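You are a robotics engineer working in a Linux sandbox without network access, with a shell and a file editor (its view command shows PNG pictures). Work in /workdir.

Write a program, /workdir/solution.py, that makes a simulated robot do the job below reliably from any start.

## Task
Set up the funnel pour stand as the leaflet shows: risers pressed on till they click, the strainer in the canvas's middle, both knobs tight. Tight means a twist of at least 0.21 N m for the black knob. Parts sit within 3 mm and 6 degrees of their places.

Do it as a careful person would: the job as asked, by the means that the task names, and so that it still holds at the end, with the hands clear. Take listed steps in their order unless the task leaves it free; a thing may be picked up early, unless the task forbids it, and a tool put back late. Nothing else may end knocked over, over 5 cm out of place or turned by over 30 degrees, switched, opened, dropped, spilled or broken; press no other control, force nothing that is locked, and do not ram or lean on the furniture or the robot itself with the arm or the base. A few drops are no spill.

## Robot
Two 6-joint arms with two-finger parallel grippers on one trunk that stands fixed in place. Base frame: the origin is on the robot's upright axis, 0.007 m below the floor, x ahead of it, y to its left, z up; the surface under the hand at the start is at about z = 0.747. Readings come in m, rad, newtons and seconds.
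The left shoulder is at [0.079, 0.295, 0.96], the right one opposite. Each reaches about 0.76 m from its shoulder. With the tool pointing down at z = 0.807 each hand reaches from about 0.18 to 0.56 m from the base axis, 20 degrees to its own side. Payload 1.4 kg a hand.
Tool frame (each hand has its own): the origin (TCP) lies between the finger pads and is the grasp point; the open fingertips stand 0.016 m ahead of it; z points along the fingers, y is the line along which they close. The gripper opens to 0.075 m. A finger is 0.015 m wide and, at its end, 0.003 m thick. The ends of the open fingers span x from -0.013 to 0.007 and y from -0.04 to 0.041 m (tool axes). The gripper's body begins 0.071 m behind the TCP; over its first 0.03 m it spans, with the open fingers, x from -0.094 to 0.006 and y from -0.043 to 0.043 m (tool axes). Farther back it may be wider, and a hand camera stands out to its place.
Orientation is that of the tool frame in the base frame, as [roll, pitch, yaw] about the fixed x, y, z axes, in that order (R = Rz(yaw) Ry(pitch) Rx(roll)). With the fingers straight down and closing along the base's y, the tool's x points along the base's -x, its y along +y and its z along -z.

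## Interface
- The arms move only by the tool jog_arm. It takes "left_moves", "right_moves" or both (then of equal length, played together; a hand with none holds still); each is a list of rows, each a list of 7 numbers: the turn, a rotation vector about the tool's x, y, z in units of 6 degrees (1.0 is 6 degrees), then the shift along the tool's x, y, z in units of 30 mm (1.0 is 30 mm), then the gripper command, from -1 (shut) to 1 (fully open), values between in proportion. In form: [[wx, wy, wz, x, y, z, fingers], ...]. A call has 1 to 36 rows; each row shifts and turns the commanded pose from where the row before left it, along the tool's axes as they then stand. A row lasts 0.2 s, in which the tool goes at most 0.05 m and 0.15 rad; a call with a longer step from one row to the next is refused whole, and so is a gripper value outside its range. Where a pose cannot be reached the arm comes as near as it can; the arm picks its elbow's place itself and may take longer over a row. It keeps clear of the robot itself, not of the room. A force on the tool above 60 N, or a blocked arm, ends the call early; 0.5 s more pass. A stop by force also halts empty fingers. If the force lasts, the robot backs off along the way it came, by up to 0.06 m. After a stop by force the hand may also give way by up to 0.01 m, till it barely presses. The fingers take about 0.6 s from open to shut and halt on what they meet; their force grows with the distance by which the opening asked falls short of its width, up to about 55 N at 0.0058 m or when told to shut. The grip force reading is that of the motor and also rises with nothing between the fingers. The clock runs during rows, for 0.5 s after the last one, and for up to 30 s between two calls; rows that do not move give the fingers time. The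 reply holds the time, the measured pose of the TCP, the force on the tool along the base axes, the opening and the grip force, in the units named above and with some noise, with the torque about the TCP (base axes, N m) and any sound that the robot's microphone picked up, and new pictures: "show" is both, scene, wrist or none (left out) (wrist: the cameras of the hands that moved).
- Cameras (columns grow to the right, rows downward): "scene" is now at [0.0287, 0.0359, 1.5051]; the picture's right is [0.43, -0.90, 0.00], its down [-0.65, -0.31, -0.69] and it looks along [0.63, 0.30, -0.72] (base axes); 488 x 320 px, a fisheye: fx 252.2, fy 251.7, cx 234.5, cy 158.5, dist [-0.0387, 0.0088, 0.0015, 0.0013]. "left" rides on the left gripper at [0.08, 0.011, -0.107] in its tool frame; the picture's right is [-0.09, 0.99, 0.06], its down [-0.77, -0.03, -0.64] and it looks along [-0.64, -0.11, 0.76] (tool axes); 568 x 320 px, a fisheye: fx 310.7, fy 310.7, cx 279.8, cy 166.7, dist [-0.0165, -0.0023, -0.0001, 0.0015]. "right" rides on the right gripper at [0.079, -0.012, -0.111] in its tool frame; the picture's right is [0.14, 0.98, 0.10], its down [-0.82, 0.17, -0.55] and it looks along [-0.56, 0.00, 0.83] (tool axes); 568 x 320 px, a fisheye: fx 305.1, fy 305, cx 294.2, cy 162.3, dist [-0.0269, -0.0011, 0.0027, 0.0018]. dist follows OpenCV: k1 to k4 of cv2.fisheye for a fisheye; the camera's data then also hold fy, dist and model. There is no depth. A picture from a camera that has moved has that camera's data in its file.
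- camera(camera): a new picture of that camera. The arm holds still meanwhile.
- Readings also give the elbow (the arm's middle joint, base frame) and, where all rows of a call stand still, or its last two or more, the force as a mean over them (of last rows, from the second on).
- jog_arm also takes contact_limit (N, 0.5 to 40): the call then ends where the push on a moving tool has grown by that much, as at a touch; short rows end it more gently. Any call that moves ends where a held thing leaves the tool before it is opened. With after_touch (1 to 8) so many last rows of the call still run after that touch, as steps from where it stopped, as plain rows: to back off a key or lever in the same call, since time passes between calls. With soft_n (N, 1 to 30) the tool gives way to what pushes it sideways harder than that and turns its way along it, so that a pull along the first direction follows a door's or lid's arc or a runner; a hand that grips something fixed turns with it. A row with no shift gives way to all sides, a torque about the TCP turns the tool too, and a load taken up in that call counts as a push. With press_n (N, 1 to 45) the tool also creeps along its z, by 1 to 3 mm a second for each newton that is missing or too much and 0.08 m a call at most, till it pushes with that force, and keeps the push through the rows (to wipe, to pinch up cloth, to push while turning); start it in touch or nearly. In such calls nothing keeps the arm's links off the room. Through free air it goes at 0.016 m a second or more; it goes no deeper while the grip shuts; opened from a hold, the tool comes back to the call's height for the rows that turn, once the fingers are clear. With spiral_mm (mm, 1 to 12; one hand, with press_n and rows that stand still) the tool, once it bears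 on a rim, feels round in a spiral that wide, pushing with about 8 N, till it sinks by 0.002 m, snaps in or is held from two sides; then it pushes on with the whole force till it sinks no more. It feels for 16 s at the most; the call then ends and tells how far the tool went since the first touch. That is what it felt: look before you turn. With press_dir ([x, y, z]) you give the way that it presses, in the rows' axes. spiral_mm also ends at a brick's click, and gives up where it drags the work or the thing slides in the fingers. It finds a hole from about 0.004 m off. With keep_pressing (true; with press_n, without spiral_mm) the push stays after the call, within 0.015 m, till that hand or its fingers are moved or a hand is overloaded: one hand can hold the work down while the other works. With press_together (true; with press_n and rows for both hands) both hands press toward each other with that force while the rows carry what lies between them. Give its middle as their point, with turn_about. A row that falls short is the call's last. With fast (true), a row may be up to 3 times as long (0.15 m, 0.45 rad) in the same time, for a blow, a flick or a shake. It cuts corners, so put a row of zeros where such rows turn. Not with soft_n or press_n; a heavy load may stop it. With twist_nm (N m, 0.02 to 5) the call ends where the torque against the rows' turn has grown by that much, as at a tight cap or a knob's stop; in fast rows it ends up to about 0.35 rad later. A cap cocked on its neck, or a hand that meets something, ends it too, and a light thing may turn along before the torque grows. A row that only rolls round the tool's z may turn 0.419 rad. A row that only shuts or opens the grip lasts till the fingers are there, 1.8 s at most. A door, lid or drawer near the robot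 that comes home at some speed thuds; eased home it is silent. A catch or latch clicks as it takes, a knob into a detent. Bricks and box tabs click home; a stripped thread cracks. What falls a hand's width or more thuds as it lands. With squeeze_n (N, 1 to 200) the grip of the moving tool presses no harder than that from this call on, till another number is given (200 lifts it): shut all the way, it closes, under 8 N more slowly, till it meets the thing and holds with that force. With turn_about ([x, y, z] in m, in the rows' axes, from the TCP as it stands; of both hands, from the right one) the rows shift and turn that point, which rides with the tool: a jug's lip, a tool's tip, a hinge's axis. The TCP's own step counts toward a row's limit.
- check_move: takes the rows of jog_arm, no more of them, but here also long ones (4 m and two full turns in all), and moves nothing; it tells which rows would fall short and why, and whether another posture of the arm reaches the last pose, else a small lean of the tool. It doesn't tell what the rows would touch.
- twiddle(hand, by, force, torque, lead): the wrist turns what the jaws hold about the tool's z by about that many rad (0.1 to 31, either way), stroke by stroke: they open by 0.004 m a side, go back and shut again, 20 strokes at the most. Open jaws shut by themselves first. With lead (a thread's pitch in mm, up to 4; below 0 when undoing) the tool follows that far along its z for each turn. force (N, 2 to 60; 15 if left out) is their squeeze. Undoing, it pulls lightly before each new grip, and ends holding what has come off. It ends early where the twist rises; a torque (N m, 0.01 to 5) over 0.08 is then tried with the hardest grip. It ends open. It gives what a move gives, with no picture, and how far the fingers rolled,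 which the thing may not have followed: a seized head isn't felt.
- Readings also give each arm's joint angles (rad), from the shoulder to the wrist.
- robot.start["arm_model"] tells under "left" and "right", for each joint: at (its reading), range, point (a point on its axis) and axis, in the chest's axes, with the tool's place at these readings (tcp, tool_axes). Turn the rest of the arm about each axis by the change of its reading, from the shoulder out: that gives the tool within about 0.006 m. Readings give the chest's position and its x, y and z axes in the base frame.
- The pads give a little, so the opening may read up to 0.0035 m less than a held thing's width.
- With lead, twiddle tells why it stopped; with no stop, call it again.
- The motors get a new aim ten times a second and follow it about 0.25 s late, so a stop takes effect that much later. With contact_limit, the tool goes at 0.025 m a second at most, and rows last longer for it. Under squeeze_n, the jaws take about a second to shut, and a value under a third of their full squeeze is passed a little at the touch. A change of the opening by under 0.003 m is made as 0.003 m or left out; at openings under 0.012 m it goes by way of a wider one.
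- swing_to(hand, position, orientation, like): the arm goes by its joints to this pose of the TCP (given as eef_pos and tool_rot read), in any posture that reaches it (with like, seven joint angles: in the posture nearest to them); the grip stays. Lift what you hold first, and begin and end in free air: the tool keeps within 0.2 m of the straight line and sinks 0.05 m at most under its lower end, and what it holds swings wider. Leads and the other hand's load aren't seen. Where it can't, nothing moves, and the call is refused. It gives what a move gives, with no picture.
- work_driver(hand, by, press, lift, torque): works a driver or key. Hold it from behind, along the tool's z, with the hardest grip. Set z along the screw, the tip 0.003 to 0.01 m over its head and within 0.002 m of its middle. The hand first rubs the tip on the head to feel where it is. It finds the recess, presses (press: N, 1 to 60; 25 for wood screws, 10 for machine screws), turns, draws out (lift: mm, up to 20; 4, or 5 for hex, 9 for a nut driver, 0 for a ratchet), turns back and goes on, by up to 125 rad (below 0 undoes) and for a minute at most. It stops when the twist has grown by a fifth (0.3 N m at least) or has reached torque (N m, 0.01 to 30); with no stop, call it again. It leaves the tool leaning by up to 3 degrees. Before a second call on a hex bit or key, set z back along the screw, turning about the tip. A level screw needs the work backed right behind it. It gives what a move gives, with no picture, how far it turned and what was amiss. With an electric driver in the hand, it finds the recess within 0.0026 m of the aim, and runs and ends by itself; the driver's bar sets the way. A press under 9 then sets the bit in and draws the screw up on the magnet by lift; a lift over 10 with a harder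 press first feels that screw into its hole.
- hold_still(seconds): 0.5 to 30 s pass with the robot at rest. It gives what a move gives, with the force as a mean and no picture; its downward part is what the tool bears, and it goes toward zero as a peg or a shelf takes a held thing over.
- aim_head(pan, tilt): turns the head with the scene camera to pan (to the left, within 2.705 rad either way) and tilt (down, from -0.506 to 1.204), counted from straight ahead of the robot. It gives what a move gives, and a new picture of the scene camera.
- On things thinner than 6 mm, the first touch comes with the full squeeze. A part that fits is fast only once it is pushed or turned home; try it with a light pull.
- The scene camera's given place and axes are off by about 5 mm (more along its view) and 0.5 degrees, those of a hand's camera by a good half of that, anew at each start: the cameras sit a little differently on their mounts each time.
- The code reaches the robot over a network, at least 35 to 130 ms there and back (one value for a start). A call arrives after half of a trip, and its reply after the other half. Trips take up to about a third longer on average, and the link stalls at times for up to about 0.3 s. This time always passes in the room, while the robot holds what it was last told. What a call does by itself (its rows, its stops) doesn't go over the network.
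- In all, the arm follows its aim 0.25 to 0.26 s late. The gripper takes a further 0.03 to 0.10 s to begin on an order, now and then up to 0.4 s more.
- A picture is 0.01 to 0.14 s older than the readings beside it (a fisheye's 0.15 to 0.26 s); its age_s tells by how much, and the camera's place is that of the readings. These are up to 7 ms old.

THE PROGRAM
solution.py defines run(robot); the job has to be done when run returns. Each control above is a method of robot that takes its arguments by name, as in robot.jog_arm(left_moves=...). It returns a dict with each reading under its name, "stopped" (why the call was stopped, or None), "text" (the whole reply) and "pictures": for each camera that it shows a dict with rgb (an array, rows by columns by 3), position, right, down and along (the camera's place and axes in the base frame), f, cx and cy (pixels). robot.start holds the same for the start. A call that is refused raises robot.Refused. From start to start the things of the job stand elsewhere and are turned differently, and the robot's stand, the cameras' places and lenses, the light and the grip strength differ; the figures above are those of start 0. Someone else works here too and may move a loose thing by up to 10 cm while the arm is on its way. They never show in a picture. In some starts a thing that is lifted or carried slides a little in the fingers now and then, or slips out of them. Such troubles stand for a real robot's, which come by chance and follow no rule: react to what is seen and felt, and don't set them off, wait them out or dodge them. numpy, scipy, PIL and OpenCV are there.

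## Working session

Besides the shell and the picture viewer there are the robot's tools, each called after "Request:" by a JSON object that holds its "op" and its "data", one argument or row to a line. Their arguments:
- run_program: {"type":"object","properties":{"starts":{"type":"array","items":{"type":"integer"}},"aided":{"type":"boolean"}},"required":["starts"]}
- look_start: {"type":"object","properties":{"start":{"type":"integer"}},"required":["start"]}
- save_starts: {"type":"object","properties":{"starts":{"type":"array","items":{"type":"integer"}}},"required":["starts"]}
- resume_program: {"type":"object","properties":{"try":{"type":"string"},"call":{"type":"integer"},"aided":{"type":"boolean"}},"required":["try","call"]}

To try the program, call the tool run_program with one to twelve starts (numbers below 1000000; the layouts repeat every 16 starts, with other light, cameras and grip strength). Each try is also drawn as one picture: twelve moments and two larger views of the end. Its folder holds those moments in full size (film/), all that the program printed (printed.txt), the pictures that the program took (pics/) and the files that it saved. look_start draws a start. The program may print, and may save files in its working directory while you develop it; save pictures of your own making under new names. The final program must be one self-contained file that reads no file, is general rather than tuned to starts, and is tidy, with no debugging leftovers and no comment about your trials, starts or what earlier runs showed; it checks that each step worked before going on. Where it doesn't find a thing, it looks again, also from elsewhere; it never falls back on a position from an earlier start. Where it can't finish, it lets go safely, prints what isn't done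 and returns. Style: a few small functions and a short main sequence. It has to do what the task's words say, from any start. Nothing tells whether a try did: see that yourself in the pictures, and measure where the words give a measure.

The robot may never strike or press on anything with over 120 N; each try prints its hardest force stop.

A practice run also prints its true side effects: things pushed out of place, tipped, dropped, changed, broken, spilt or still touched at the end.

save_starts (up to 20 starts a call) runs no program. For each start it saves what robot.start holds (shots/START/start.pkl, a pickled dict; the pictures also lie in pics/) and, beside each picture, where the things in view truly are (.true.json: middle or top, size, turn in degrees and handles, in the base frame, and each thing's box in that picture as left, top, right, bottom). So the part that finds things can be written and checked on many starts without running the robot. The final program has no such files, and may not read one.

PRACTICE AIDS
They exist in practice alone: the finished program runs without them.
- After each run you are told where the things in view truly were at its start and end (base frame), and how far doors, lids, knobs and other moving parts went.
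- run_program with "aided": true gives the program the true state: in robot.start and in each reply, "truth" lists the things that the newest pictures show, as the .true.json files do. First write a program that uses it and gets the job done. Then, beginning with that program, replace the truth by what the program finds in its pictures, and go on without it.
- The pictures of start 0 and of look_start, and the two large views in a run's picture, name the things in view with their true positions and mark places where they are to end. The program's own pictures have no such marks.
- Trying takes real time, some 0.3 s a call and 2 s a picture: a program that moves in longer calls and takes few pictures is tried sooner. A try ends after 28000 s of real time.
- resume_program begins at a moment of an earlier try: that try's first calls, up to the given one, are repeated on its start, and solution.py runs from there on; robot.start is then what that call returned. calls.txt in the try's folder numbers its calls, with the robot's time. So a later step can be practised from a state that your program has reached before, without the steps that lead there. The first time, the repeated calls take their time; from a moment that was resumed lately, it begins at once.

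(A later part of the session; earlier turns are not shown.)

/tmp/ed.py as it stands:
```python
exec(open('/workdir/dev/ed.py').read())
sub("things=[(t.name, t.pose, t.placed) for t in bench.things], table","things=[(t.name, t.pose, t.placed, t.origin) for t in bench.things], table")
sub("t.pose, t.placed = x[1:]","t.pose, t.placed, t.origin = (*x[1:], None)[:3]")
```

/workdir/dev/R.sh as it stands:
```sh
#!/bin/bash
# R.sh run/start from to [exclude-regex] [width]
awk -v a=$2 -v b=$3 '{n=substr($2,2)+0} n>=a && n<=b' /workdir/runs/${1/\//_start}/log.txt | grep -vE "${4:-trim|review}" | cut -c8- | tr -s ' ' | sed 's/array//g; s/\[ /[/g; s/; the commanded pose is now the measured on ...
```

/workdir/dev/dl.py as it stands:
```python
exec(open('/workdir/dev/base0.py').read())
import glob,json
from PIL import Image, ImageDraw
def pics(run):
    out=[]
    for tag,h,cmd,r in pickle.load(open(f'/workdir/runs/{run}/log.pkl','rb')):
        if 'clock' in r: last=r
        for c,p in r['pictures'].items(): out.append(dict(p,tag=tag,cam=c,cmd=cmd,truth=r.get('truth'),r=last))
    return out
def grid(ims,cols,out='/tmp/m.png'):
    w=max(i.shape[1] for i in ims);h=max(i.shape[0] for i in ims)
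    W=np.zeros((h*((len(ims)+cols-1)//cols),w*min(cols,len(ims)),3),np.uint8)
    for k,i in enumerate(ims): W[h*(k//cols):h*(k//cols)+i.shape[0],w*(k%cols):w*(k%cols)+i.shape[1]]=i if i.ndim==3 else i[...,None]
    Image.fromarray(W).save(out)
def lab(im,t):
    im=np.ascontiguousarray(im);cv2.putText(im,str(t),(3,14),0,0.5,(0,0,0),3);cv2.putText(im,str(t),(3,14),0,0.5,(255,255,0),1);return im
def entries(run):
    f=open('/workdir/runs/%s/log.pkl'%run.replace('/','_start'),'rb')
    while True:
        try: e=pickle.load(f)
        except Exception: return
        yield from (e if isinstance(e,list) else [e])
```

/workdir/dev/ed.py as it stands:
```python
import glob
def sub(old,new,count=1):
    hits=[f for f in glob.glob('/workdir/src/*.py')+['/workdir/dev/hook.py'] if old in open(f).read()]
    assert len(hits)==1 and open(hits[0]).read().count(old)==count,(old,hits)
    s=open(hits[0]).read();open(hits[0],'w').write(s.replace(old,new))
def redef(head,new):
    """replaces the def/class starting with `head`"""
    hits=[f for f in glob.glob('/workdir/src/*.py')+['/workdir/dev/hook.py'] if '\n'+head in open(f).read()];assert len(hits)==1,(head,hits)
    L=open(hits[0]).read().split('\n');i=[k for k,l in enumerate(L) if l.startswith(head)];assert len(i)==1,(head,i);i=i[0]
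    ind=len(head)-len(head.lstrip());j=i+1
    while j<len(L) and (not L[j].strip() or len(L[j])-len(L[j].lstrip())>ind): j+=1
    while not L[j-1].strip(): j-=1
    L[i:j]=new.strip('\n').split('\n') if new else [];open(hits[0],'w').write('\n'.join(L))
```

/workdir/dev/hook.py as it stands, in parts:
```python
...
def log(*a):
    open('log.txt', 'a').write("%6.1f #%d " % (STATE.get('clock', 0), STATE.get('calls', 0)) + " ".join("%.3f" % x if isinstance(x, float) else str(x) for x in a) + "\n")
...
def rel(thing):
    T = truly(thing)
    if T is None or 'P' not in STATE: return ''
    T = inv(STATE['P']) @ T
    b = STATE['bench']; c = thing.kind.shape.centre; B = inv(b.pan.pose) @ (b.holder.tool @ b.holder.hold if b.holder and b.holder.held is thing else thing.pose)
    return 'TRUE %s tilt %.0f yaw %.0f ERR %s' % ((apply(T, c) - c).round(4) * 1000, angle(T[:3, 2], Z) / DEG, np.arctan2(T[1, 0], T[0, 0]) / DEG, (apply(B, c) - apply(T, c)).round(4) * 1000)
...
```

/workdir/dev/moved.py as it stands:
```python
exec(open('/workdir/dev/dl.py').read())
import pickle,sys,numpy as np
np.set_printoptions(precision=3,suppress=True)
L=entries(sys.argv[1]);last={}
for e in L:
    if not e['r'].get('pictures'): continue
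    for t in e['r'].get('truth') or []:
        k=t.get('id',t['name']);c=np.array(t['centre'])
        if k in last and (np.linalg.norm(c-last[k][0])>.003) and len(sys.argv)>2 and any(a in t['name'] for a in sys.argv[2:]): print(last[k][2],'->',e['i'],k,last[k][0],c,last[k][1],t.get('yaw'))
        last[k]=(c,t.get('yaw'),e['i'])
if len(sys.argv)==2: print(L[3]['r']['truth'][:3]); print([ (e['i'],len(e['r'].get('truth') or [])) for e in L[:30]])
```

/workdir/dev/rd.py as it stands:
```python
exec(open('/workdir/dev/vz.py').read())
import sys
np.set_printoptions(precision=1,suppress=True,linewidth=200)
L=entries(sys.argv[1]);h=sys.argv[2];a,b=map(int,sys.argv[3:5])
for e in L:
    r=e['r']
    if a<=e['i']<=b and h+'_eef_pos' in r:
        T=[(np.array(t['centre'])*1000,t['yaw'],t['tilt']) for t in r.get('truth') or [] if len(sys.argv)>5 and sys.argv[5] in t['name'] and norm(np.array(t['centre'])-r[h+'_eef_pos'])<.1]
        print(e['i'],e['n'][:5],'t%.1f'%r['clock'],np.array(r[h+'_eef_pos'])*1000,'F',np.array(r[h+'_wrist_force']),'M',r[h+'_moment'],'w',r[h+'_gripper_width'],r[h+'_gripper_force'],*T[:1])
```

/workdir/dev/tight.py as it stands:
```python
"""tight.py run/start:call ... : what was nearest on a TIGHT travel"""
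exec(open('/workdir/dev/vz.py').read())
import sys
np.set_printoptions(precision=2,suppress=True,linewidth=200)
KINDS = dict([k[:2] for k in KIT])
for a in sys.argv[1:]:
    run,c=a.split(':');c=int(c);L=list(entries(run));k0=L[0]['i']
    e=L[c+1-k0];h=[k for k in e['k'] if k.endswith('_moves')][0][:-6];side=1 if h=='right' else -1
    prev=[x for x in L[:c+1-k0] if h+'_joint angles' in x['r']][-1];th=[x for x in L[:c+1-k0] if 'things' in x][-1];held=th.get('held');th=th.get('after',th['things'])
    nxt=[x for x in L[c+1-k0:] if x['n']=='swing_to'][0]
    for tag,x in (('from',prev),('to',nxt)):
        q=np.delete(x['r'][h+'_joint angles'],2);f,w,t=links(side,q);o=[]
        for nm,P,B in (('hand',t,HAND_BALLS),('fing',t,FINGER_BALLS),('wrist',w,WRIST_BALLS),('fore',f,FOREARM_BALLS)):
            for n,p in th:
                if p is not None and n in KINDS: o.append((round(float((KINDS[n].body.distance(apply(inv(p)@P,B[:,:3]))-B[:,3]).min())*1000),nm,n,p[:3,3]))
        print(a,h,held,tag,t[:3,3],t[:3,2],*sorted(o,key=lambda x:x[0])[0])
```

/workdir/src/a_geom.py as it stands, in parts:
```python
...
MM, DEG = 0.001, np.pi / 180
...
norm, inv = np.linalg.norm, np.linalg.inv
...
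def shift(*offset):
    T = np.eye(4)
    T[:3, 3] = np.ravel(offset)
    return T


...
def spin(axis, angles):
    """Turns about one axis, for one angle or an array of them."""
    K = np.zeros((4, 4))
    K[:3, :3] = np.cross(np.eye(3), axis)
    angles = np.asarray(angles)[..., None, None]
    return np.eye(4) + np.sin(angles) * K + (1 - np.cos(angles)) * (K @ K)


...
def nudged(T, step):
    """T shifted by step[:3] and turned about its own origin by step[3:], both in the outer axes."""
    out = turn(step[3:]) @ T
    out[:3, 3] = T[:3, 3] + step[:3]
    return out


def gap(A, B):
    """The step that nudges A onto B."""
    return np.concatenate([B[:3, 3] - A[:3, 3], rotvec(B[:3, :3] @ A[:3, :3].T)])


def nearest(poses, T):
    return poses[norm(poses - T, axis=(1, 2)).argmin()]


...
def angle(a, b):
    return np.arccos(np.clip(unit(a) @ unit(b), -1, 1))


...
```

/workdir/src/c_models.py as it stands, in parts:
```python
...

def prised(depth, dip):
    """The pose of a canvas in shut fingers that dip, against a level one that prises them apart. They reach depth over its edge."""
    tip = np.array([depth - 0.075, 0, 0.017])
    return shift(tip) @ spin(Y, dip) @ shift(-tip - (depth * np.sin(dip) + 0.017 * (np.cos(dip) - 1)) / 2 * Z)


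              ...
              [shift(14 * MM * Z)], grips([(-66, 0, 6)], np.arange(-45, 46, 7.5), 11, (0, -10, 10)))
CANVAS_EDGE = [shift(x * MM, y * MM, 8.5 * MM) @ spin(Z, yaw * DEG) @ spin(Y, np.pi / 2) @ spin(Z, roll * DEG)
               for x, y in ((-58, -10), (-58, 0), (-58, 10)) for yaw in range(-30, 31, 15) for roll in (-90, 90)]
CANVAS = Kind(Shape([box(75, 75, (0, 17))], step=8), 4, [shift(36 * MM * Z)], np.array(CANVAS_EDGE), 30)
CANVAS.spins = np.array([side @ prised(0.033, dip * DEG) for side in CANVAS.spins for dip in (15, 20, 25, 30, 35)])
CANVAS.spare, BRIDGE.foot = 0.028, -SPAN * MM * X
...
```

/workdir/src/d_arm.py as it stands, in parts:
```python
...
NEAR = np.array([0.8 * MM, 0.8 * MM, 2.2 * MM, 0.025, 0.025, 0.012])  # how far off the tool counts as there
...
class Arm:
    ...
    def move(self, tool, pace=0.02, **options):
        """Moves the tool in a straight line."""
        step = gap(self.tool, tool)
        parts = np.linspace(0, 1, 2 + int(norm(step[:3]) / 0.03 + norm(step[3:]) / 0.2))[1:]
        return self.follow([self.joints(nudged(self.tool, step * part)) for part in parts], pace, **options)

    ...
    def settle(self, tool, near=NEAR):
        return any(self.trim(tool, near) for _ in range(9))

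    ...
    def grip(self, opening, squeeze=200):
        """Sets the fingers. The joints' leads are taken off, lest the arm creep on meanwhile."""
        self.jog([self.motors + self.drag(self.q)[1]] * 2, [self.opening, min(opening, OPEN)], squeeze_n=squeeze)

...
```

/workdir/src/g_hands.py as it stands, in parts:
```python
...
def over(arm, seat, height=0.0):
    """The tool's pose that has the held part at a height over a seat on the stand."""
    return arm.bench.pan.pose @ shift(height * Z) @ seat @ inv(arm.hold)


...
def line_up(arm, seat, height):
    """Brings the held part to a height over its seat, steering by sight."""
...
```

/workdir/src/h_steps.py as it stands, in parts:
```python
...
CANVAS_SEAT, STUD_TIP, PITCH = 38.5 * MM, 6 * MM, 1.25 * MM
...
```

View /tmp/m.png

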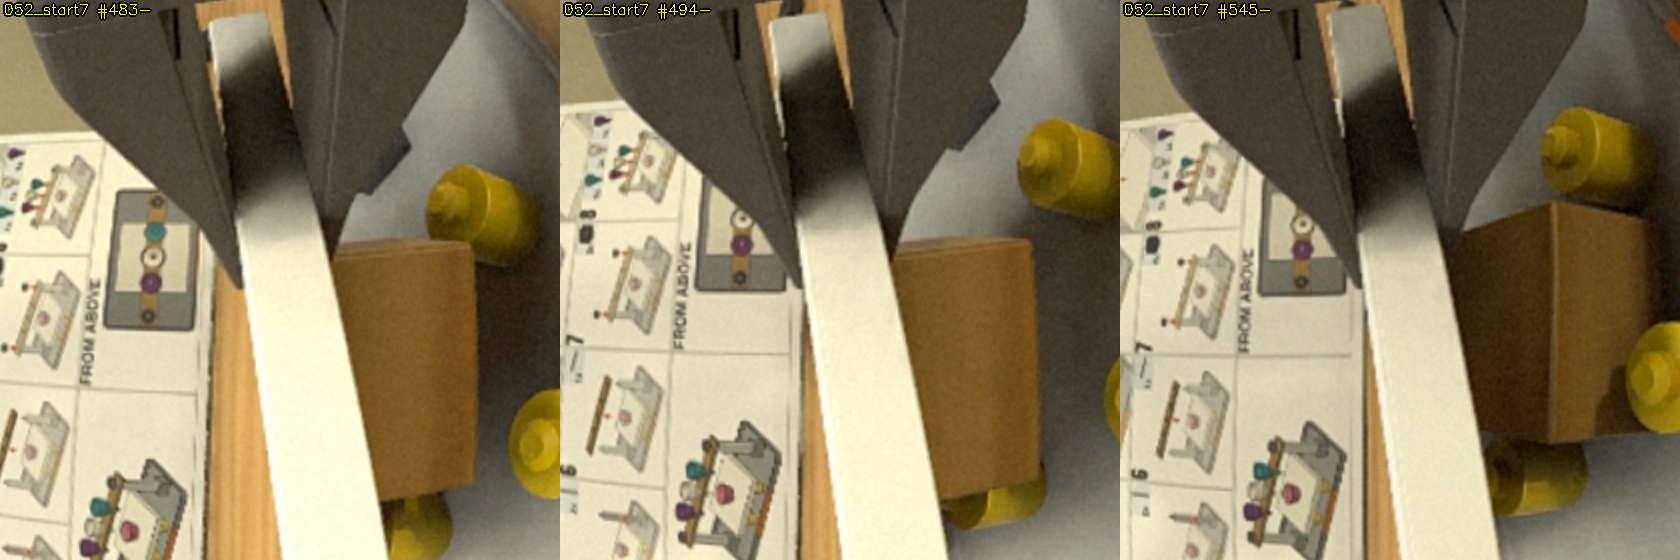

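```bash
cd /workdir && python3 dev/moved.py 046/0 canvas pan | cut -c1-140 | tail -8;python3 dev/moved.py 046/3 canvas pan | cut -c1-140 | tail -5; python3 dev/rd.py 046/0 left 626 636 canvas;python3 dev/rd.py 046/3 right 686 695 canvas;python3 dev/rd.py 046/13 right 551 562 canvas; grep -A22 "^def lay_canvas" /tmp/src_bak2/h_steps.py | cut -c1-200 | head -20
```

```text
649 -> 663 primed canvas [0.503 0.193 0.793] [0.507 0.192 0.813] 1.0 1.0
663 -> 665 primed canvas [0.507 0.192 0.813] [0.505 0.18  0.828] 1.0 4.0
666 -> 676 primed canvas [0.504 0.18  0.827] [0.512 0.191 0.835] 4.0 2.0
677 -> 699 primed canvas [0.512 0.191 0.835] [0.496 0.189 0.798] 2.0 7.0
704 -> 710 primed canvas [0.496 0.189 0.798] [0.503 0.188 0.818] 7.0 9.0
710 -> 712 primed canvas [0.503 0.188 0.818] [0.513 0.186 0.838] 9.0 6.0
713 -> 715 primed canvas [0.513 0.186 0.838] [0.518 0.192 0.826] 6.0 1.0
716 -> 729 primed canvas [0.518 0.192 0.826] [0.502 0.194 0.793] 0.0 2.0
672 -> 678 primed canvas [0.39  0.366 0.786] [0.391 0.367 0.804] 74.0 73.0
678 -> 680 primed canvas [0.391 0.367 0.804] [0.441 0.058 0.841] 73.0 -3.0
681 -> 683 primed canvas [0.441 0.058 0.841] [0.436 0.064 0.834] -3.0 -3.0
684 -> 698 primed canvas [0.436 0.064 0.834] [0.413 0.066 0.792] -3.0 -1.0
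710 -> 720 primed canvas [0.413 0.066 0.792] [0.394 0.03  0.787] -1.0 8.0
626 jog_a t1146.4 [449.1 169.1 863.3] F [-0.7  1.7  3.1] M [0.14, 0.07, 0.03] w 0.0166 26.3 (array([513., 192., 821.]), -1.0, 30)
627 jog_a t1147.6 [449.9 168.7 864.1] F [-1.   0.4  3.5] M [0.2, 0.09, 0.04] w 0.017 7.1 (array([514., 191., 821.]), 0.0, 31)
628 jog_a t1149.8 [448.2 169.  858.9] F [2.6 1.2 3.5] M [0.12, 0.05, -0.09] w 0.017 7.0 (array([514., 193., 819.]), 0.0, 29)
629 jog_a t1152.4 [436.1 169.6 843.2] F [2.5 0.4 4. ] M [0.15, -0.11, -0.07] w 0.0184 8.1 (array([507., 193., 812.]), 0.0, 20)
630 jog_a t1154.9 [427.4 168.2 825.5] F [3.4 0.6 5.2] M [0.26, -0.1, 0.06] w 0.0203 8.8 (array([503., 193., 805.]), 0.0, 11)
631 jog_a t1157.5 [421.4 167.3 812.3] F [6.9 1.1 4.1] M [0.17, -0.09, 0.06] w 0.0208 8.0 (array([501., 193., 799.]), 1.0, 4)
632 jog_a t1159.2 [413.7 167.  811.1] F [-0.5 -1.2  0.6] M [0.07, -0.02, 0.03] w 0.0 38.5 (array([503., 193., 793.]), 1.0, 0)
633 swing t1160.0 [413.6 166.9 811.2] F [-1.3  0.2 -0.7] M [-0.01, -0.03, 0.01] w 0.0 38.6 (array([503., 193., 793.]), 1.0, 0)
634 swing t1160.8 [413.6 167.  811.2] F [-0.4  0.  -0.5] M [0.01, 0.01, -0.01] w 0.0 38.3 (array([503., 193., 793.]), 1.0, 0)
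635 jog_a t1161.7 [413.5 166.8 811.2] F [0.  0.3 0.7] M [-0.03, 0.02, -0.01] w 0.0141 0.1 (array([503., 193., 793.]), 1.0, 0)
636 jog_a t1163.5 [377.2 164.8 829.2] F [ 3.6 -0.9 -5.4] M [-0.04, 0.02, -0.12] w 0.0141 0.1
686 jog_a t1213.5 [361.5  87.4 876.9] F [-1.2 -5.1  2.5] M [-0.03, -0.01, -0.08] w 0.0165 31.8 (array([435.,  65., 819.]), -3.0, 35)
687 jog_a t1214.8 [361.5  87.5 877. ] F [-0.5 -3.2  1.9] M [-0.07, -0.03, -0.09] w 0.017 7.4 (array([435.,  65., 819.]), -3.0, 35)
688 jog_a t1217.2 [357.   88.1 871.5] F [ 1.8 -0.1  3.9] M [-0.17, -0.07, 0.1] w 0.017 7.8 (array([433.,  66., 816.]), -3.0, 33)
689 jog_a t1219.9 [342.2  84.2 849.8] F [1.2 0.4 5.1] M [-0.16, -0.26, -0.01] w 0.0205 8.7 (array([427.,  64., 807.]), -1.0, 21)
690 jog_a t1222.5 [329.3  86.8 827.6] F [2.  1.  3.6] M [-0.22, -0.23, 0.01] w 0.0235 8.7 (array([420.,  65., 796.]), -1.0, 9)
691 jog_a t1226.5 [310.5  90.4 814.5] F [-0.2  1.   0.1] M [-0.02, 0.06, 0.04] w 0.0 10.1
692 swing t1227.2 [310.2  90.7 814.6] F [-0.6 -0.9  0.2] M [-0.06, 0.03, 0.04] w 0.0 9.8
693 swing t1228.0 [310.2  90.7 814.6] F [-0.9  0.6  1.2] M [-0.07, 0.03, 0.0] w 0.0 9.7
694 jog_a t1229.0 [310.1  90.8 814.7] F [ 0.1  0.3 -0.3] M [0.0, 0.02, -0.05] w 0.014 0.1
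695 jog_a t1230.8 [277.2  81.3 832.8] F [ 2.8  5.7 -4.5] M [0.06, 0.03, 0.11] w 0.014 0.0
551 jog_a t976.0 [412.1  28.3 855.8] F [-1.3 -3.4  3.1] M [0.03, 0.16, 0.04] w 0.0166 26.3 (array([467.,  25., 817.]), 90.0, 33)
552 jog_a t977.3 [411.9  27.9 855. ] F [-0.9 -4.2  1.7] M [0.03, 0.14, 0.05] w 0.0169 6.8 (array([467.,  25., 816.]), 90.0, 34)
553 jog_a t979.6 [408.2  29.4 848.7] F [2.3 0.9 4.1] M [-0.13, -0.02, 0.11] w 0.0169 7.0 (array([465.,  26., 811.]), 89.0, 32)
554 jog_a t982.2 [397.9  30.1 834.5] F [1.8 0.8 5.5] M [-0.24, -0.26, 0.02] w 0.0194 7.6 (array([461.,  26., 805.]), 89.0, 23)
555 jog_a t985.3 [386.   30.8 811.8] F [ 2.3 -0.8  4.7] M [-0.19, -0.32, -0.02] w 0.0248 8.3 (array([455.,  26., 794.]), 90.0, 11)
556 jog_a t988.6 [373.8  27.4 794. ] F [-0.1 -0.1 -0.1] M [-0.06, -0.03, 0.03] w 0.0227 4.1 (array([453.,  25., 783.]), 89.0, 0)
557 swing t989.3 [374.2  27.1 794.1] F [0.8 0.9 0.1] M [-0.07, -0.05, 0.0] w 0.023 4.9 (array([453.,  25., 783.]), 89.0, 0)
558 swing t990.1 [374.3  27.  794.1] F [1.  0.6 0.2] M [-0.05, 0.0, -0.01] w 0.023 5.5 (array([453.,  25., 783.]), 89.0, 0)
559 jog_a t992.5 [375.9  29.  825.4] F [ 0.7 -0.5 -0.9] M [-0.01, -0.01, -0.01] w 0.0 0.0 (array([463.,  28., 787.]), 86.0, 6)
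560 swing t993.3 [376.   28.9 825.3] F [ 0.5  0.5 -0.6] M [-0.05, -0.03, -0.02] w 0.0 0.1 (array([463.,  28., 787.]), 86.0, 6)
561 swing t994.0 [376.   28.9 825.3] F [-0.2  0.1 -0.4] M [-0.03, 0.02, -0.01] w 0.0 0.1 (array([463.,  28., 787.]), 86.0, 6)
562 jog_a t995.0 [376.   28.8 825.3] F [-0.7  0.4  1. ] M [0.0, 0.0, -0.02] w 0.014 0.1 (array([463.,  28., 787.]), 86.0, 6)
def lay_canvas(arm, seat):
    """The hand can't lie flat so low. The far side is hooked behind the risers' nubs; then, as the hand sinks, the canvas prises the fingers apart."""
    flat = nearest(shift(CANVAS_SEAT * Z) @ CANVAS.turns, seat)
    tilted = flat @ shift(0.055 * X) @ spin(Y, angle(seat[:3, 2], Z)) @ shift(-0.052 * X)
    line_up(arm, tilted, 0.016)
    arm.settle(over(arm, tilted), 1.5 * NEAR)
    log("down", rel(arm.held))
    arm.grip(0, 5)
    start, end = arm.tool, over(arm, shift(-0.006 * flat[:3, 0]) @ seat, -0.003)
    for part in (0.25, 0.5, 0.75, 1, 1):
        arm.move(nudged(start, part * gap(start, end)), 0.005)
    log("hooked", rel(arm.held), arm.width, gap(arm.tool, end)[:3] * 1000)


def stand_strainer(arm, seat):
    line_up(arm, seat, 0.009)
    tap(arm, seat)
    aim_anew(arm, seat, 0)
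    for attempt in range(5):
        arm.settle(over(arm, seat, 4 * MM))
```

```bash
cd /workdir && python3 - <<'E'
exec(open('dev/ed.py').read())
redef('def lay_canvas(','''
def lay_canvas(arm, seat):
    """The hand can't lie flat so low. It hooks the far side behind the risers' nubs and sinks, while the canvas prises the fingers apart."""
    def tilted(tilt, pull=0.0):
        return nearest(shift(CANVAS_SEAT * Z) @ CANVAS.turns, seat) @ shift((0.055 - pull) * X) @ spin(Y, tilt) @ shift(-0.052 * X)

    dip, last = angle(seat[:3, 2], Z), 10 * DEG
    line_up(arm, tilted(dip), 0.016)
    arm.settle(over(arm, tilted(dip)), 1.5 * NEAR)
    log("down", rel(arm.held))
    arm.grip(0, 5)
    start, end = arm.tool, over(arm, tilted(last, 0.01) @ prised(dip - last), -0.003)
    for part in (0.33, 0.67, 1, 1):
        with suppress(Trouble):  # the swivel may be reported as a loss
            arm.move(nudged(start, part * gap(start, end)), 0.005)
    log("hooked", rel(arm.held), arm.width, gap(arm.tool, end)[:3] * 1000)
    arm.grip(0.05)
''')
redef('def prised(','''
def prised(dip):
    """The pose of a canvas in shut fingers that dip, against a level one that prises them apart."""
    tip = np.array([CANVAS_BITE - 75, 0, 17]) * MM
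    return shift(tip) @ spin(Y, dip) @ shift(-tip - (CANVAS_BITE * np.sin(dip) + 17 * (np.cos(dip) - 1)) / 2 * MM * Z)
''')
sub("prised(0.033, dip * DEG)","prised(dip * DEG)")
sub("""CANVAS_EDGE = [shift(x * MM, y * MM, 8.5 * MM) @ spin(Z, yaw * DEG) @ spin(Y, np.pi / 2) @ spin(Z, roll * DEG)
               for x, y in ((-58, -10), (-58, 0), (-58, 10)) for""","""CANVAS_BITE = 23  # by which the fingertips reach over the canvas's edge; any deeper, they would wedge its rest in the frame
CANVAS_EDGE = [shift((CANVAS_BITE - 91) * MM, y * MM, 8.5 * MM) @ spin(Z, yaw * DEG) @ spin(Y, np.pi / 2) @ spin(Z, roll * DEG)
               for y in (-10, 0, 10) for""")
E
dev/R.sh 052/11 606 680 "trim|review" 200 | head -40; python3 dev/moved.py 052/11 post strainer funnel | cut -c1-140 | head -20; python3 dev/rd.py 052/11 left 620 632 post
```

```text
#606 anchor 0.650 [-3. 1.1 -0.6 10.5 13.4 4.7]
#606 check strainer 0.665 0.687 1.346 [-0.9 0.4 0.4 2.6 -8. -4. ] TRUE [-1. 0.1 55.8] tilt 0 yaw 80 ERR [1.5 2. 0. ]
#606 DONE strainer TRUE [-1. 0.1 55.8] tilt 0 yaw 80 ERR [1. -0.1 -0.3]
#606 SNAP strainer
#610 locate post 0.537 (([3.9, 0.2, 2.7]), ([-0.4, -0.9, 0. ]))
#610 plan post take [inf 0.] put [0. 0.] total 16.893 spot 16 arm 1 grip 145 0.426 [0.2 0.4 -0.9] [0. -0.4 -0.9] [0.3 -0.2 0.8]
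#616 refit post 0.490 [-1.7 -1.2 -3.8 3.7 -1.3 -7.1]
#619 refit post 0.473 [0.5 0.4 -0.4 -0.6 1.5 -0.1]
#625 table -0.065 -0.404
#626 at grasp [-0. 0.2 -1.7 9.2 22.1 -6.6]
#627 gripped 0.019 0.019
#628 > jog_arm stopped in row 6 (left hand): the held thing left the tool
#629 SETBACK post stopped in row 6 (left hand): the held thing left the tool
#636 survey drip pan 0.335 [0.3 -0.5 0.8] [0. 0. 1.]
#639 locate post 0.595 (([3.9, -3.5, -42.8]), ([-0.4, -0.9, 0. ]))
#642 locate post 0.644 (([1.3, 2.9, 0.3]), ([-0.4, -0.9, 0. ]))
#642 plan post take [inf 0.1] put [0. inf] total 8.851 spot 45 arm 1 grip 148 0.119 [0.1 0.2 -1. ] [0.1 0.2 -1. ] [0.4 0.2 0.8]
#645 refit post 0.533 [-0.4 -0.2 -1.1 1.7 -0.8 1. ]
#648 refit post 0.521 [0.3 -0.8 0.6 -0.4 1.2 -2.1]
#655 table -0.555 -1.109
#658 at grasp [-0.8 -0.5 -1.2 5.5 -2. 1.8]
#659 gripped 0.019 0.019
#661 hold 0.480 [0.1 -0.3 -0.1 -0.4 -2.3 0. ]
#661 plan post take [inf 0.] put [0. inf] total 9.111 spot 9 arm 1 grip 171 0.000 [0.1 0.2 -1. ] [0.1 0.1 -1. ] [0.4 0. 0.8]
#664 hold 0.464 [0.7 -0.2 -1.9 -0.1 0.2 5.1]
#671 locate post 0.426 (([-122.9, 42.9, -54.5]), ([0., -1., 0.]))
#674 locate post 0.260 (([18.6, -20.8, -0.2]), ([-0.1, 1. , 0. ]))
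#677 hunt post [0.3 -0.2 0.7] 0.143 [0.5 -0. 0.7]
#680 hunt post [0.6 -0.2 0.7] 0.238 [0.5 -0.1 0.7]
5 -> 5 square post [0.271 0.455 0.741] [0.339 0.372 0.741] 95.0 67.0
5 -> 6 square post [0.339 0.372 0.741] [0.271 0.455 0.741] 67.0 95.0
6 -> 6 square post [0.271 0.455 0.741] [0.339 0.372 0.741] 95.0 67.0
6 -> 9 square post [0.339 0.372 0.741] [0.271 0.455 0.741] 67.0 95.0
9 -> 9 square post [0.271 0.455 0.741] [0.339 0.372 0.741] 95.0 67.0
9 -> 12 square post [0.339 0.372 0.741] [0.271 0.455 0.741] 67.0 95.0
12 -> 12 square post [0.271 0.455 0.741] [0.339 0.372 0.741] 95.0 67.0
12 -> 15 square post [0.339 0.372 0.741] [0.271 0.455 0.741] 67.0 95.0
15 -> 15 square post [0.271 0.455 0.741] [0.339 0.372 0.741] 95.0 67.0
15 -> 19 square post [0.339 0.372 0.741] [0.271 0.455 0.741] 67.0 95.0
19 -> 19 square post [0.271 0.455 0.741] [0.339 0.372 0.741] 95.0 67.0
19 -> 22 square post [0.339 0.372 0.741] [0.271 0.455 0.741] 67.0 95.0
22 -> 22 square post [0.271 0.455 0.741] [0.339 0.372 0.741] 95.0 67.0
22 -> 27 square post [0.339 0.372 0.741] [0.271 0.455 0.741] 67.0 95.0
27 -> 27 square post [0.271 0.455 0.741] [0.339 0.372 0.741] 95.0 67.0
27 -> 30 square post [0.339 0.372 0.741] [0.271 0.455 0.741] 67.0 95.0
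30 -> 30 square post [0.271 0.455 0.741] [0.339 0.372 0.741] 95.0 67.0
30 -> 33 square post [0.339 0.372 0.741] [0.271 0.455 0.741] 67.0 95.0
33 -> 33 square post [0.271 0.455 0.741] [0.339 0.372 0.741] 95.0 67.0
33 -> 37 square post [0.339 0.372 0.741] [0.271 0.455 0.741] 67.0 95.0
620 jog_a t1122.1 [319.  326.5 765.6] F [-0.4 -2.6  3.1] M [0.05, 0.08, 0.09] w 0.035 0.1 (array([339., 372., 741.]), 67.0, 90)
621 jog_a t1123.6 [320.  328.6 757. ] F [-0.3 -2.2  2.7] M [0.1, 0.12, 0.06] w 0.035 0.0 (array([339., 372., 741.]), 67.0, 90)
622 jog_a t1125.0 [320.8 330.9 752.3] F [-0.3 -1.6  3.3] M [-0.08, 0.12, -0.01] w 0.035 0.1 (array([339., 372., 741.]), 67.0, 90)
623 jog_a t1126.4 [320.6 333.2 748.7] F [-2.1 -2.2  3.3] M [-0.1, 0.06, 0.05] w 0.035 0.0 (array([339., 372., 741.]), 67.0, 90)
624 jog_a t1127.8 [321.6 333.  746.6] F [-2.8 -0.9  6.2] M [0.01, -0.08, 0.1] w 0.0348 0.1 (array([339., 372., 741.]), 67.0, 90)
625 jog_a t1129.3 [321.8 333.  746.4] F [-7.3 -0.6 14.2] M [-0.16, -0.18, -0.09] w 0.0348 0.0 (array([339., 372., 741.]), 67.0, 90)
626 jog_a t1130.7 [321.4 332.6 746.3] F [-4.8  0.3 11.5] M [-0.08, -0.3, -0.08] w 0.0348 0.0 (array([339., 372., 741.]), 67.0, 90)
627 jog_a t1132.0 [324.9 331.1 746.7] F [-1.7 -0.2  0.7] M [-0.1, -0.1, 0.02] w 0.0192 57.9 (array([343., 371., 741.]), -1.0, 90)
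628 jog_a t1134.2 [326.2 332.  791.1] F [ 0.3 -0.4 -0.5] M [0.0, 0.0, 0.02] w 0.0 44.4 (array([349., 370., 741.]), 68.0, 90)
629 swing t1135.0 [326.2 331.9 791. ] F [ 1.3 -0.6 -1.1] M [0.04, 0.05, -0.01] w 0.0 44.6 (array([349., 370., 741.]), 68.0, 90)
630 swing t1135.9 [326.2 331.8 791. ] F [ 0.8 -0.5  0.1] M [0.0, 0.02, -0.01] w 0.0 44.2 (array([349., 370., 741.]), 68.0, 90)
631 jog_a t1136.7 [326.3 332.  791.1] F [ 0.8 -1.  -0.3] M [0.03, 0.03, 0.01] w 0.014 0.1 (array([349., 370., 741.]), 68.0, 90)
632 jog_a t1138.5 [321.2 315.8 828.4] F [ 0.1  1.8 -3.9] M [-0.05, -0.06, -0.03] w 0.014 0.1Traceback (most recent call last):
  File "/workdir/dev/moved.py", line 9, in <module>
    if k in last and (np.linalg.norm(c-last[k][0])>.003) and len(sys.argv)>2 and any(a in t['name'] for a in sys.argv[2:]): print(last[k][2],'->',e['i'],k,last[k][0],c,last[k][1],t.get('yaw'))
                                                                                                                            ~~~~~^^^^^^^^^^^^^^^^^^^^^^^^^^^^^^^^^^^^^^^^^^^^^^^^^^^^^^^^^^^^^^^
BrokenPipeError: [Errno 32] Broken pipe
```

```bash
cd /workdir && cat > dev/moved.py <<'E'
"""moved.py run/start... : moves of things that no hand was near"""
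exec(open('/workdir/dev/dl.py').read())
import sys
np.set_printoptions(precision=3,suppress=True)
for run in sys.argv[1:]:
    last={};path=[];out=[]
    for e in entries(run):
        if not isinstance(e,dict): break
        r=e['r']
        if 'left_eef_pos' in r: path+=[(e['i'],r[h+'_eef_pos']) for h in ('left','right')];clock=r['clock']
        if not r.get('pictures'): continue
        for t in r.get('truth') or []:
            if 'centre' not in t or 'yaw' not in t: continue
            c=np.array(t['centre']);L=last.setdefault(t['name'],[]);n={'square post':2,'black knob':2,'yellow riser':4}.get(t['name'],1)
            d=[np.linalg.norm(c-x[0])*(.05 if x[1]==t['yaw'] else 1) for x in L]
            if not d or len(L)<n and min(d)>.006: L.append((c,t['yaw'],e['i']));continue
            k=int(np.argmin(d));p,y,i=L[k];L[k]=(c,t['yaw'],e['i'])
            if np.linalg.norm(c-p)>.012:
                near=min([np.linalg.norm(p-x) for j,x in path if j>=i-3])
                if near>.085 or any(w in t['name'] for w in ('rest','stand','leaf','box','pan')): out.append('%d-%d(t%d) %s %.0fmm turn %d near %.0f'%(i,e['i'],clock,t['name'],np.linalg.norm(c-p)*1000,t['yaw']-y,near*1000))
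    if out: print(run,'; '.join(out[:6]))
E
timeout 550 python3 dev/moved.py $(cd runs; ls -d 04[4-7]_*/log.pkl 052*/log.pkl | cut -d/ -f1) | cut -c1-330
```

```text
046_start0 89-89(t211) yellow riser 98mm turn -275 near 99; 103-103(t229) yellow riser 89mm turn -266 near 95; 106-106(t234) yellow riser 89mm turn -266 near 130; 108-108(t246) yellow riser 89mm turn -266 near 98; 111-111(t249) yellow riser 89mm turn -266 near 89; 186-186(t382) yellow riser 220mm turn 32 near 154
046_start1 165-165(t358) yellow riser 138mm turn -62 near 110; 215-215(t455) yellow riser 204mm turn -352 near 196; 221-221(t462) yellow riser 126mm turn 56 near 308; 221-243(t493) yellow riser 126mm turn -56 near 184; 243-243(t493) yellow riser 126mm turn 56 near 315; 243-245(t505) yellow riser 126mm turn -56 near 194
046_start13 92-94(t238) yellow riser 166mm turn -104 near 146; 94-94(t238) yellow riser 98mm turn 18 near 165; 94-107(t257) yellow riser 98mm turn -18 near 144; 107-107(t257) yellow riser 98mm turn 18 near 233; 107-110(t262) yellow riser 98mm turn -18 near 144; 110-110(t262) yellow riser 98mm turn 18 near 281
046_start3 142-142(t334) yellow riser 404mm turn -242 near 298; 142-162(t365) yellow riser 163mm turn 282 near 191; 162-162(t365) yellow riser 163mm turn -282 near 408; 162-165(t369) yellow riser 163mm turn 282 near 568; 165-165(t369) yellow riser 163mm turn -282 near 408; 165-168(t381) yellow riser 163mm turn 282 near 342
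047_start0 151-154(t289) square post 256mm turn 90 near 249; 154-158(t294) square post 255mm turn 91 near 249; 158-163(t300) square post 255mm turn 90 near 252; 163-193(t343) square post 257mm turn 90 near 248; 193-196(t346) square post 254mm turn 90 near 252; 196-222(t385) square post 256mm turn 90 near 242
047_start1 1006-1009(t1648) black knob 258mm turn 107 near 245; 1009-1012(t1651) black knob 247mm turn 106 near 233; 1012-1016(t1656) black knob 248mm turn 107 near 233; 1016-1026(t1669) black knob 250mm turn 107 near 234; 1026-1043(t1695) black knob 250mm turn 62 near 233; 1043-1047(t1699) square post 13mm turn 1 near 87
047_start11 53-58(t157) white funnel 70mm turn 12 near 102; 58-62(t167) white funnel 65mm turn -186 near 150; 201-204(t425) square post 319mm turn 24 near 107; 309-328(t614) primed canvas 58mm turn -3 near 94; 503-503(t901) black knob 201mm turn -79 near 217; 766-769(t1363) black knob 249mm turn -206 near 138
047_start12 292-292(t552) square post 532mm turn 100 near 524; 326-326(t600) square post 253mm turn 90 near 248; 329-329(t603) square post 249mm turn 91 near 249; 332-332(t607) square post 252mm turn 90 near 251; 336-336(t612) square post 254mm turn 90 near 249; 359-359(t649) square post 256mm turn 90 near 251
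047_start13 216-219(t403) square post 260mm turn 89 near 262; 355-378(t641) square post 257mm turn 182 near 248; 411-414(t699) square post 260mm turn 90 near 258; 717-720(t1163) square post 12mm turn 0 near 86; 973-976(t1596) black knob 249mm turn 51 near 250; 976-978(t1598) black knob 249mm turn 51 near 250
047_start14 158-161(t328) square post 251mm turn 91 near 221; 163-168(t344) square post 532mm turn 161 near 262; 170-173(t355) square post 256mm turn 2 near 253; 173-178(t365) square post 222mm turn 0 near 223; 178-194(t392) square post 229mm turn 176 near 222; 194-195(t394) square post 229mm turn 176 near 222
047_start3 68-74(t195) teal funnel 110mm turn 30 near 86; 160-163(t336) square post 434mm turn -255 near 97; 197-200(t396) square post 219mm turn -5 near 220; 200-204(t401) square post 197mm turn -4 near 196; 204-208(t406) square post 203mm turn -5 near 196; 208-234(t449) square post 216mm turn -5 near 180
047_start4 102-105(t238) square post 271mm turn -79 near 117; 183-207(t408) square post 477mm turn -4 near 229; 209-212(t418) square post 265mm turn -75 near 247; 212-216(t423) square post 248mm turn -75 near 230; 216-238(t459) square post 255mm turn -75 near 228; 238-242(t464) square post 249mm turn -75 near 234
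047_start6 100-103(t227) square post 415mm turn -179 near 87; 196-218(t404) square post 318mm turn -46 near 314; 218-219(t406) square post 318mm turn -46 near 314; 219-220(t406) square post 318mm turn -46 near 314; 343-367(t637) square post 82mm turn 18 near 96; 382-383(t662) square post 74mm turn 18 near 90
047_start8 89-92(t212) square post 429mm turn 48 near 131; 256-259(t470) black knob 318mm turn 142 near 326; 259-264(t476) black knob 304mm turn 141 near 311; 264-273(t488) black knob 299mm turn 141 near 304; 273-285(t507) black knob 298mm turn 7 near 304; 285-289(t512) black knob 303mm turn 7 near 305
047_start9 54-57(t154) pink strainer 54mm turn 2 near 85; 103-103(t236) square post 424mm turn -160 near 425; 247-247(t493) square post 451mm turn -25 near 442; 252-252(t505) square post 434mm turn -161 near 434; 262-262(t519) square post 438mm turn -161 near 435; 280-280(t551) square post 69mm turn 19 near 459
052_start0 54-57(t147) purple funnel 69mm turn -30 near 95; 205-205(t432) yellow riser 225mm turn -14 near 159; 364-367(t657) yellow riser 196mm turn -274 near 207; 367-381(t679) yellow riser 195mm turn -276 near 195; 381-385(t691) yellow riser 195mm turn -276 near 203; 385-391(t706) yellow riser 195mm turn -276 near 193
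052_start10 157-157(t365) yellow riser 245mm turn 94 near 181; 157-158(t365) yellow riser 212mm turn 155 near 191; 157-158(t365) yellow riser 57mm turn -144 near 235; 158-158(t365) yellow riser 57mm turn 144 near 191; 158-162(t370) yellow riser 57mm turn -144 near 235; 162-162(t370) yellow riser 57mm turn 144 near 192
052_start11 117-120(t277) yellow riser 174mm turn -43 near 175; 120-134(t297) yellow riser 169mm turn -301 near 166; 134-137(t311) yellow riser 169mm turn -301 near 171; 137-140(t314) yellow riser 169mm turn -301 near 184; 140-151(t330) yellow riser 173mm turn -302 near 169; 284-284(t566) yellow riser 93mm turn 55 near 95
052_start12 53-56(t157) purple funnel 70mm turn 24 near 111; 171-171(t352) yellow riser 337mm turn -93 near 343; 172-172(t352) yellow riser 92mm turn -75 near 348; 172-176(t357) yellow riser 92mm turn 75 near 340; 176-176(t357) yellow riser 92mm turn -75 near 348; 176-177(t357) yellow riser 92mm turn 75 near 340
052_start15 118-118(t276) yellow riser 110mm turn 68 near 113; 132-132(t296) yellow riser 98mm turn 66 near 102; 137-137(t310) yellow riser 98mm turn 66 near 117; 140-140(t313) yellow riser 98mm turn 66 near 104; 149-149(t325) yellow riser 106mm turn 66 near 99; 154-154(t338) yellow riser 294mm turn 105 near 247
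052_start2 262-267(t559) yellow riser 303mm turn 46 near 218; 262-267(t559) yellow riser 259mm turn 49 near 345; 262-267(t559) yellow riser 107mm turn -21 near 359; 267-267(t559) yellow riser 107mm turn 21 near 345; 267-268(t559) yellow riser 107mm turn -21 near 359; 268-268(t559) yellow riser 107mm turn 21 near 345
052_start6 111-111(t271) yellow riser 181mm turn -99 near 181; 284-287(t549) yellow riser 172mm turn -91 near 167; 287-301(t570) yellow riser 170mm turn -91 near 143; 301-306(t584) yellow riser 170mm turn -91 near 143; 306-309(t587) yellow riser 170mm turn -91 near 177; 309-317(t596) yellow riser 175mm turn -91 near 171
052_start7 140-145(t307) yellow riser 193mm turn -266 near 192; 145-146(t307) yellow riser 193mm turn -266 near 193; 146-152(t314) yellow riser 183mm turn -266 near 180; 152-153(t314) yellow riser 183mm turn -266 near 180; 153-176(t350) yellow riser 183mm turn -266 near 181; 176-179(t361) yellow riser 183mm turn -266 near 189
```

```bash
cd /workdir && grep -c regrip runs/052_start*/log.txt | tr '\n' ' '; echo; grep -B2 "> jog.*left the tool" runs/04[0-7]*/log.txt | grep -v trim | cut -c6-120 | tr -s ' ' | head -30; python3 dev/tight.py 052/15:724 052/15:183 052/15:200 052/15:1606 052/10:80; dev/R.sh 052/15 704 745 | head -20; grep -E "rake|plan knob" runs/052_start10/log.txt | cut -c8-200
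```

```text
runs/052_start0/log.txt:9 runs/052_start10/log.txt:29 runs/052_start11/log.txt:0 runs/052_start12/log.txt:0 runs/052_start15/log.txt:24 runs/052_start2/log.txt:0 runs/052_start6/log.txt:13 runs/052_start7/log.txt:0 
046_start0/log.txt-1146.4 #626 down TRUE [ 2.2 11. 65.5] tilt 30 yaw 88 ERR [-2.2 3.2 -1.7]
046_start0/log.txt:1159.2 #632 > jog_arm stopped in row 3 (left hand): the held thing left the tool; the command

046_start0/log.txt-1511.5 #858 at grasp [ 0.4 -0.2 -0.8 -2.4 5.8 -5.5]
046_start0/log.txt-1512.4 #859 gripped 0.019 0.019
046_start0/log.txt:1514.5 #860 > jog_arm stopped in row 6 (left hand): the held thing left the tool; the command

046_start13/log.txt- 976.0 #551 down TRUE [ -1. -13. 72.5] tilt 33 yaw 0 ERR [ 0.9 -4.1 -3.4]
046_start13/log.txt: 988.6 #556 > jog_arm stopped in row 11 (right hand): the held thing left the tool; the comm
046_start13/log.txt- 989.3 #557 SETBACK canvas stopped in row 11 (right hand): the held thing left the tool; the co
046_start13/log.txt: 992.5 #559 > jog_arm stopped in row 5 (right hand): the held thing left the tool; the comma

046_start13/log.txt-1047.9 #593 down TRUE [ 4. -15. 68.5] tilt 34 yaw -2 ERR [-3.5 -2.3 -1.9]
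046_start13/log.txt:1060.0 #598 > jog_arm stopped in row 10 (left hand): the held thing left the tool; the comma
046_start13/log.txt-1060.8 #599 SETBACK canvas stopped in row 10 (left hand): the held thing left the tool; the com
046_start13/log.txt:1063.9 #601 > jog_arm stopped in row 5 (left hand): the held thing left the tool; the comman
046_start13/log.txt-1064.6 #602 SETBACK canvas stopped in row 5 (left hand): the held thing left the tool; the comm
046_start13/log.txt:1067.9 #604 > jog_arm stopped in row 6 (left hand): the held thing left the tool; the comman

046_start13/log.txt-1167.5 #666 down TRUE [ -2. -10. 72.5] tilt 32 yaw 0 ERR [ 1.2 -6.1 -6.3]
046_start13/log.txt:1177.3 #670 > jog_arm stopped in row 12 (right hand): the held thing left the tool; the comm

046_start3/log.txt-1213.5 #686 down TRUE [-0.3 15. 69.5] tilt 35 yaw 88 ERR [-0.3 3. -1.5]
046_start3/log.txt:1226.5 #691 > jog_arm stopped in row 10 (right hand): the held thing left the tool; the comma

047_start14/log.txt:1196.7 #700 > jog_arm stopped in row 6 (right hand): the held thing left the tool; the comma
052/15:724 left post from [0.26 0.32 0.8 ] [ 0.   -0.34 -0.94] -10 fing post [0.26 0.38 0.79]
052/15:724 left post to [0.3  0.31 0.8 ] [ 0.01  0.34 -0.94] 33 fing post [0.26 0.38 0.79]
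052/15:183 right None from [ 0.27 -0.34  0.83] [-0.17 -0.72 -0.68] 47 fing riser [ 0.28 -0.37  0.76]
052/15:183 right None to [ 0.25 -0.4   0.8 ] [ 0.4   0.47 -0.78] 11 fing riser [ 0.28 -0.37  0.76]
052/15:200 right riser from [ 0.27 -0.38  0.8 ] [ 0.4   0.49 -0.78] -15 fing riser [ 0.28 -0.37  0.8 ]
052/15:200 right riser to [ 0.34 -0.12  0.82] [-0.02  0.62 -0.79] 44 fing drip pan [0.47 0.08 0.74]
052/15:1606 left None from [0.45 0.15 0.97] [ 0.18 -0.57 -0.8 ] 32 fing purple funnel [0.47 0.13 0.86]
052/15:1606 left None to [ 0.45 -0.12  0.87] [ 0.74 -0.08 -0.66] 42 hand bridge [0.47 0.08 0.88]
052/10:80 right None from [ 0.46 -0.37  0.87] [ 0.53  0.26 -0.8 ] 43 fing white funnel [ 0.47 -0.38  0.75]
052/10:80 right None to [ 0.52 -0.39  0.84] [ 0.2   0.37 -0.91] 19 fing white funnel [ 0.47 -0.38  0.75]
#704 anchor 0.594 [-2.9 -2.7 -3.9 0.5 3.8 11.9]
#704 check post 0.444 0.455 1.535 [-0.8 1.1 0.3 8.5 -1.6 9.3] TRUE [-125.7 -0.1 8. ] tilt 0 yaw -180 ERR [-2.3 3.9 6. ]
#704 DONE post TRUE [-125.7 -0.1 8. ] tilt 0 yaw -180 ERR [0.7 0.1 0.5]
#704 SNAP post
#707 locate post 0.579 (([-1.8, -0.8, 0.2]), ([-0.1, -1. , 0. ]))
#707 plan post take [1.2 0.3] put [0. 0.5] total 21.822 spot 16 arm 1 grip 48 0.416 [-0. -0.3 -0.9] [0. 0.3 -0.9] [0.3 0.3 0.8]
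#710 refit post 0.623 [0.7 -1. -4.2 3.7 0.4 -3.6]
#713 refit post 0.616 [0.4 0.2 0. 2.6 0.4 0.6]
#719 table 4.941 0.319
#721 at grasp [0.7 -0.1 -0.7 7.2 -14.8 2.6]
#722 gripped 0.019 0.019
#724 hold 0.538 [0.7 0.1 1.6 0.8 -2.5 -2.5]
#724 plan post take [inf 0.] put [0. 0.5] total 21.391 spot 16 arm 1 grip 171 0.000 [-0. -0.3 -0.9] [0. 0.4 -0.9] [0.3 0.3 0.8]
#724 TIGHT 318.518 (0, 0, np.float64(-0.021857130201742986), np.int64(31), 71)
#727 hold 0.592 [-0.1 -0.2 1.7 -1.4 -2.4 -0.4]
#739 locate post 0.626 (([0.2, 2.9, 2.5]), ([0., 1., -0.]))
#739 plan post take [inf 0.] put [0. 0.5] total 15.666 spot 0 arm 1 grip 16 3.167 [-0. -0.6 -0.8] [0.8 -0.1 -0.6] [0.4 -0. 0.8]
#742 refit post 0.629 [-1.4 -3.6 -3.8 -0.8 0.2 1.1]
#745 refit post 0.616 [-0.9 0.5 -0.6 -3. 1.7 -2.9]
#932 plan knob take [0.4 inf] put [ 6.1 33. ] total 13.179 spot 1 arm 0 grip 8 0.399 [ 0.1  0.  -1. ] [ 0.1  0.  -1. ] [ 0.4 -0.2  0.8]
#952 plan knob take [ 0. inf] put [ 6.1 33. ] total 12.784 spot 1 arm 0 grip 16 0.000 [ 0.1  0.  -1. ] [ 0.1  0.  -1. ] [ 0.4 -0.2  0.8]
#969 plan knob take [0.  0.5] put [ 6.1 33. ] total 6.764 spot 0 arm 0 grip 4 0.695 [-0.   0.6 -0.8] [ 0.3  0.5 -0.8] [ 0.6 -0.1  0.9]
#991 plan knob take [ 0. inf] put [ 5.9 33. ] total 5.927 spot 0 arm 0 grip 16 0.000 [ 0.   0.6 -0.8] [ 0.3  0.5 -0.8] [ 0.6 -0.1  0.9]
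#1491 rake 3.189 0 [ 0.7  0.3 -0.6] [ 0.3 -0.9 -0. ] [ 0.1  1.5  0.6  0.2  1.4 -1.7]
#1539 raked TRUE [328.6  98.6   0. ] tilt 0 yaw -111 ERR [1.2 0.6 3.7]
#1542 rake -3.078 0 [ 0.7  0.2 -0.7] [ 0.3 -0.9 -0. ] [ 0.1  1.3  0.9  0.2  1.4 -1.8]
#1557 raked TRUE [330.   60.3   0. ] tilt 0 yaw -108 ERR [-3.2 -4.3  2.8]
#1560 plan knob take [2.2 inf] put [21.2  0.8] total 9.979 spot 12 arm 0 grip 4 2.225 [ 0.6  0.2 -0.8] [ 0.4  0.4 -0.8] [0.4 0.1 0.8]
#1613 plan knob take [ 0. inf] put [21.2  0.8] total 7.509 spot 5 arm 0 grip 16 0.000 [ 0.6  0.2 -0.8] [ 0.4  0.4 -0.8] [0.4 0.1 0.8]
#1630 plan knob take [0. 0.] put [21.2  0.8] total 0.966 spot 0 arm 1 grip 6 0.151 [ 0.  -0.4 -0.9] [ 0.4  0.1 -0.9] [0.5 0.2 0.9]
#1650 plan knob take [inf  0.] put [21.2  0.8] total 2.187 spot 0 arm 1 grip 16 0.000 [ 0.3 -0.3 -0.9] [ 0.3 -0.2 -0.9] [0.5 0.2 0.9]
```

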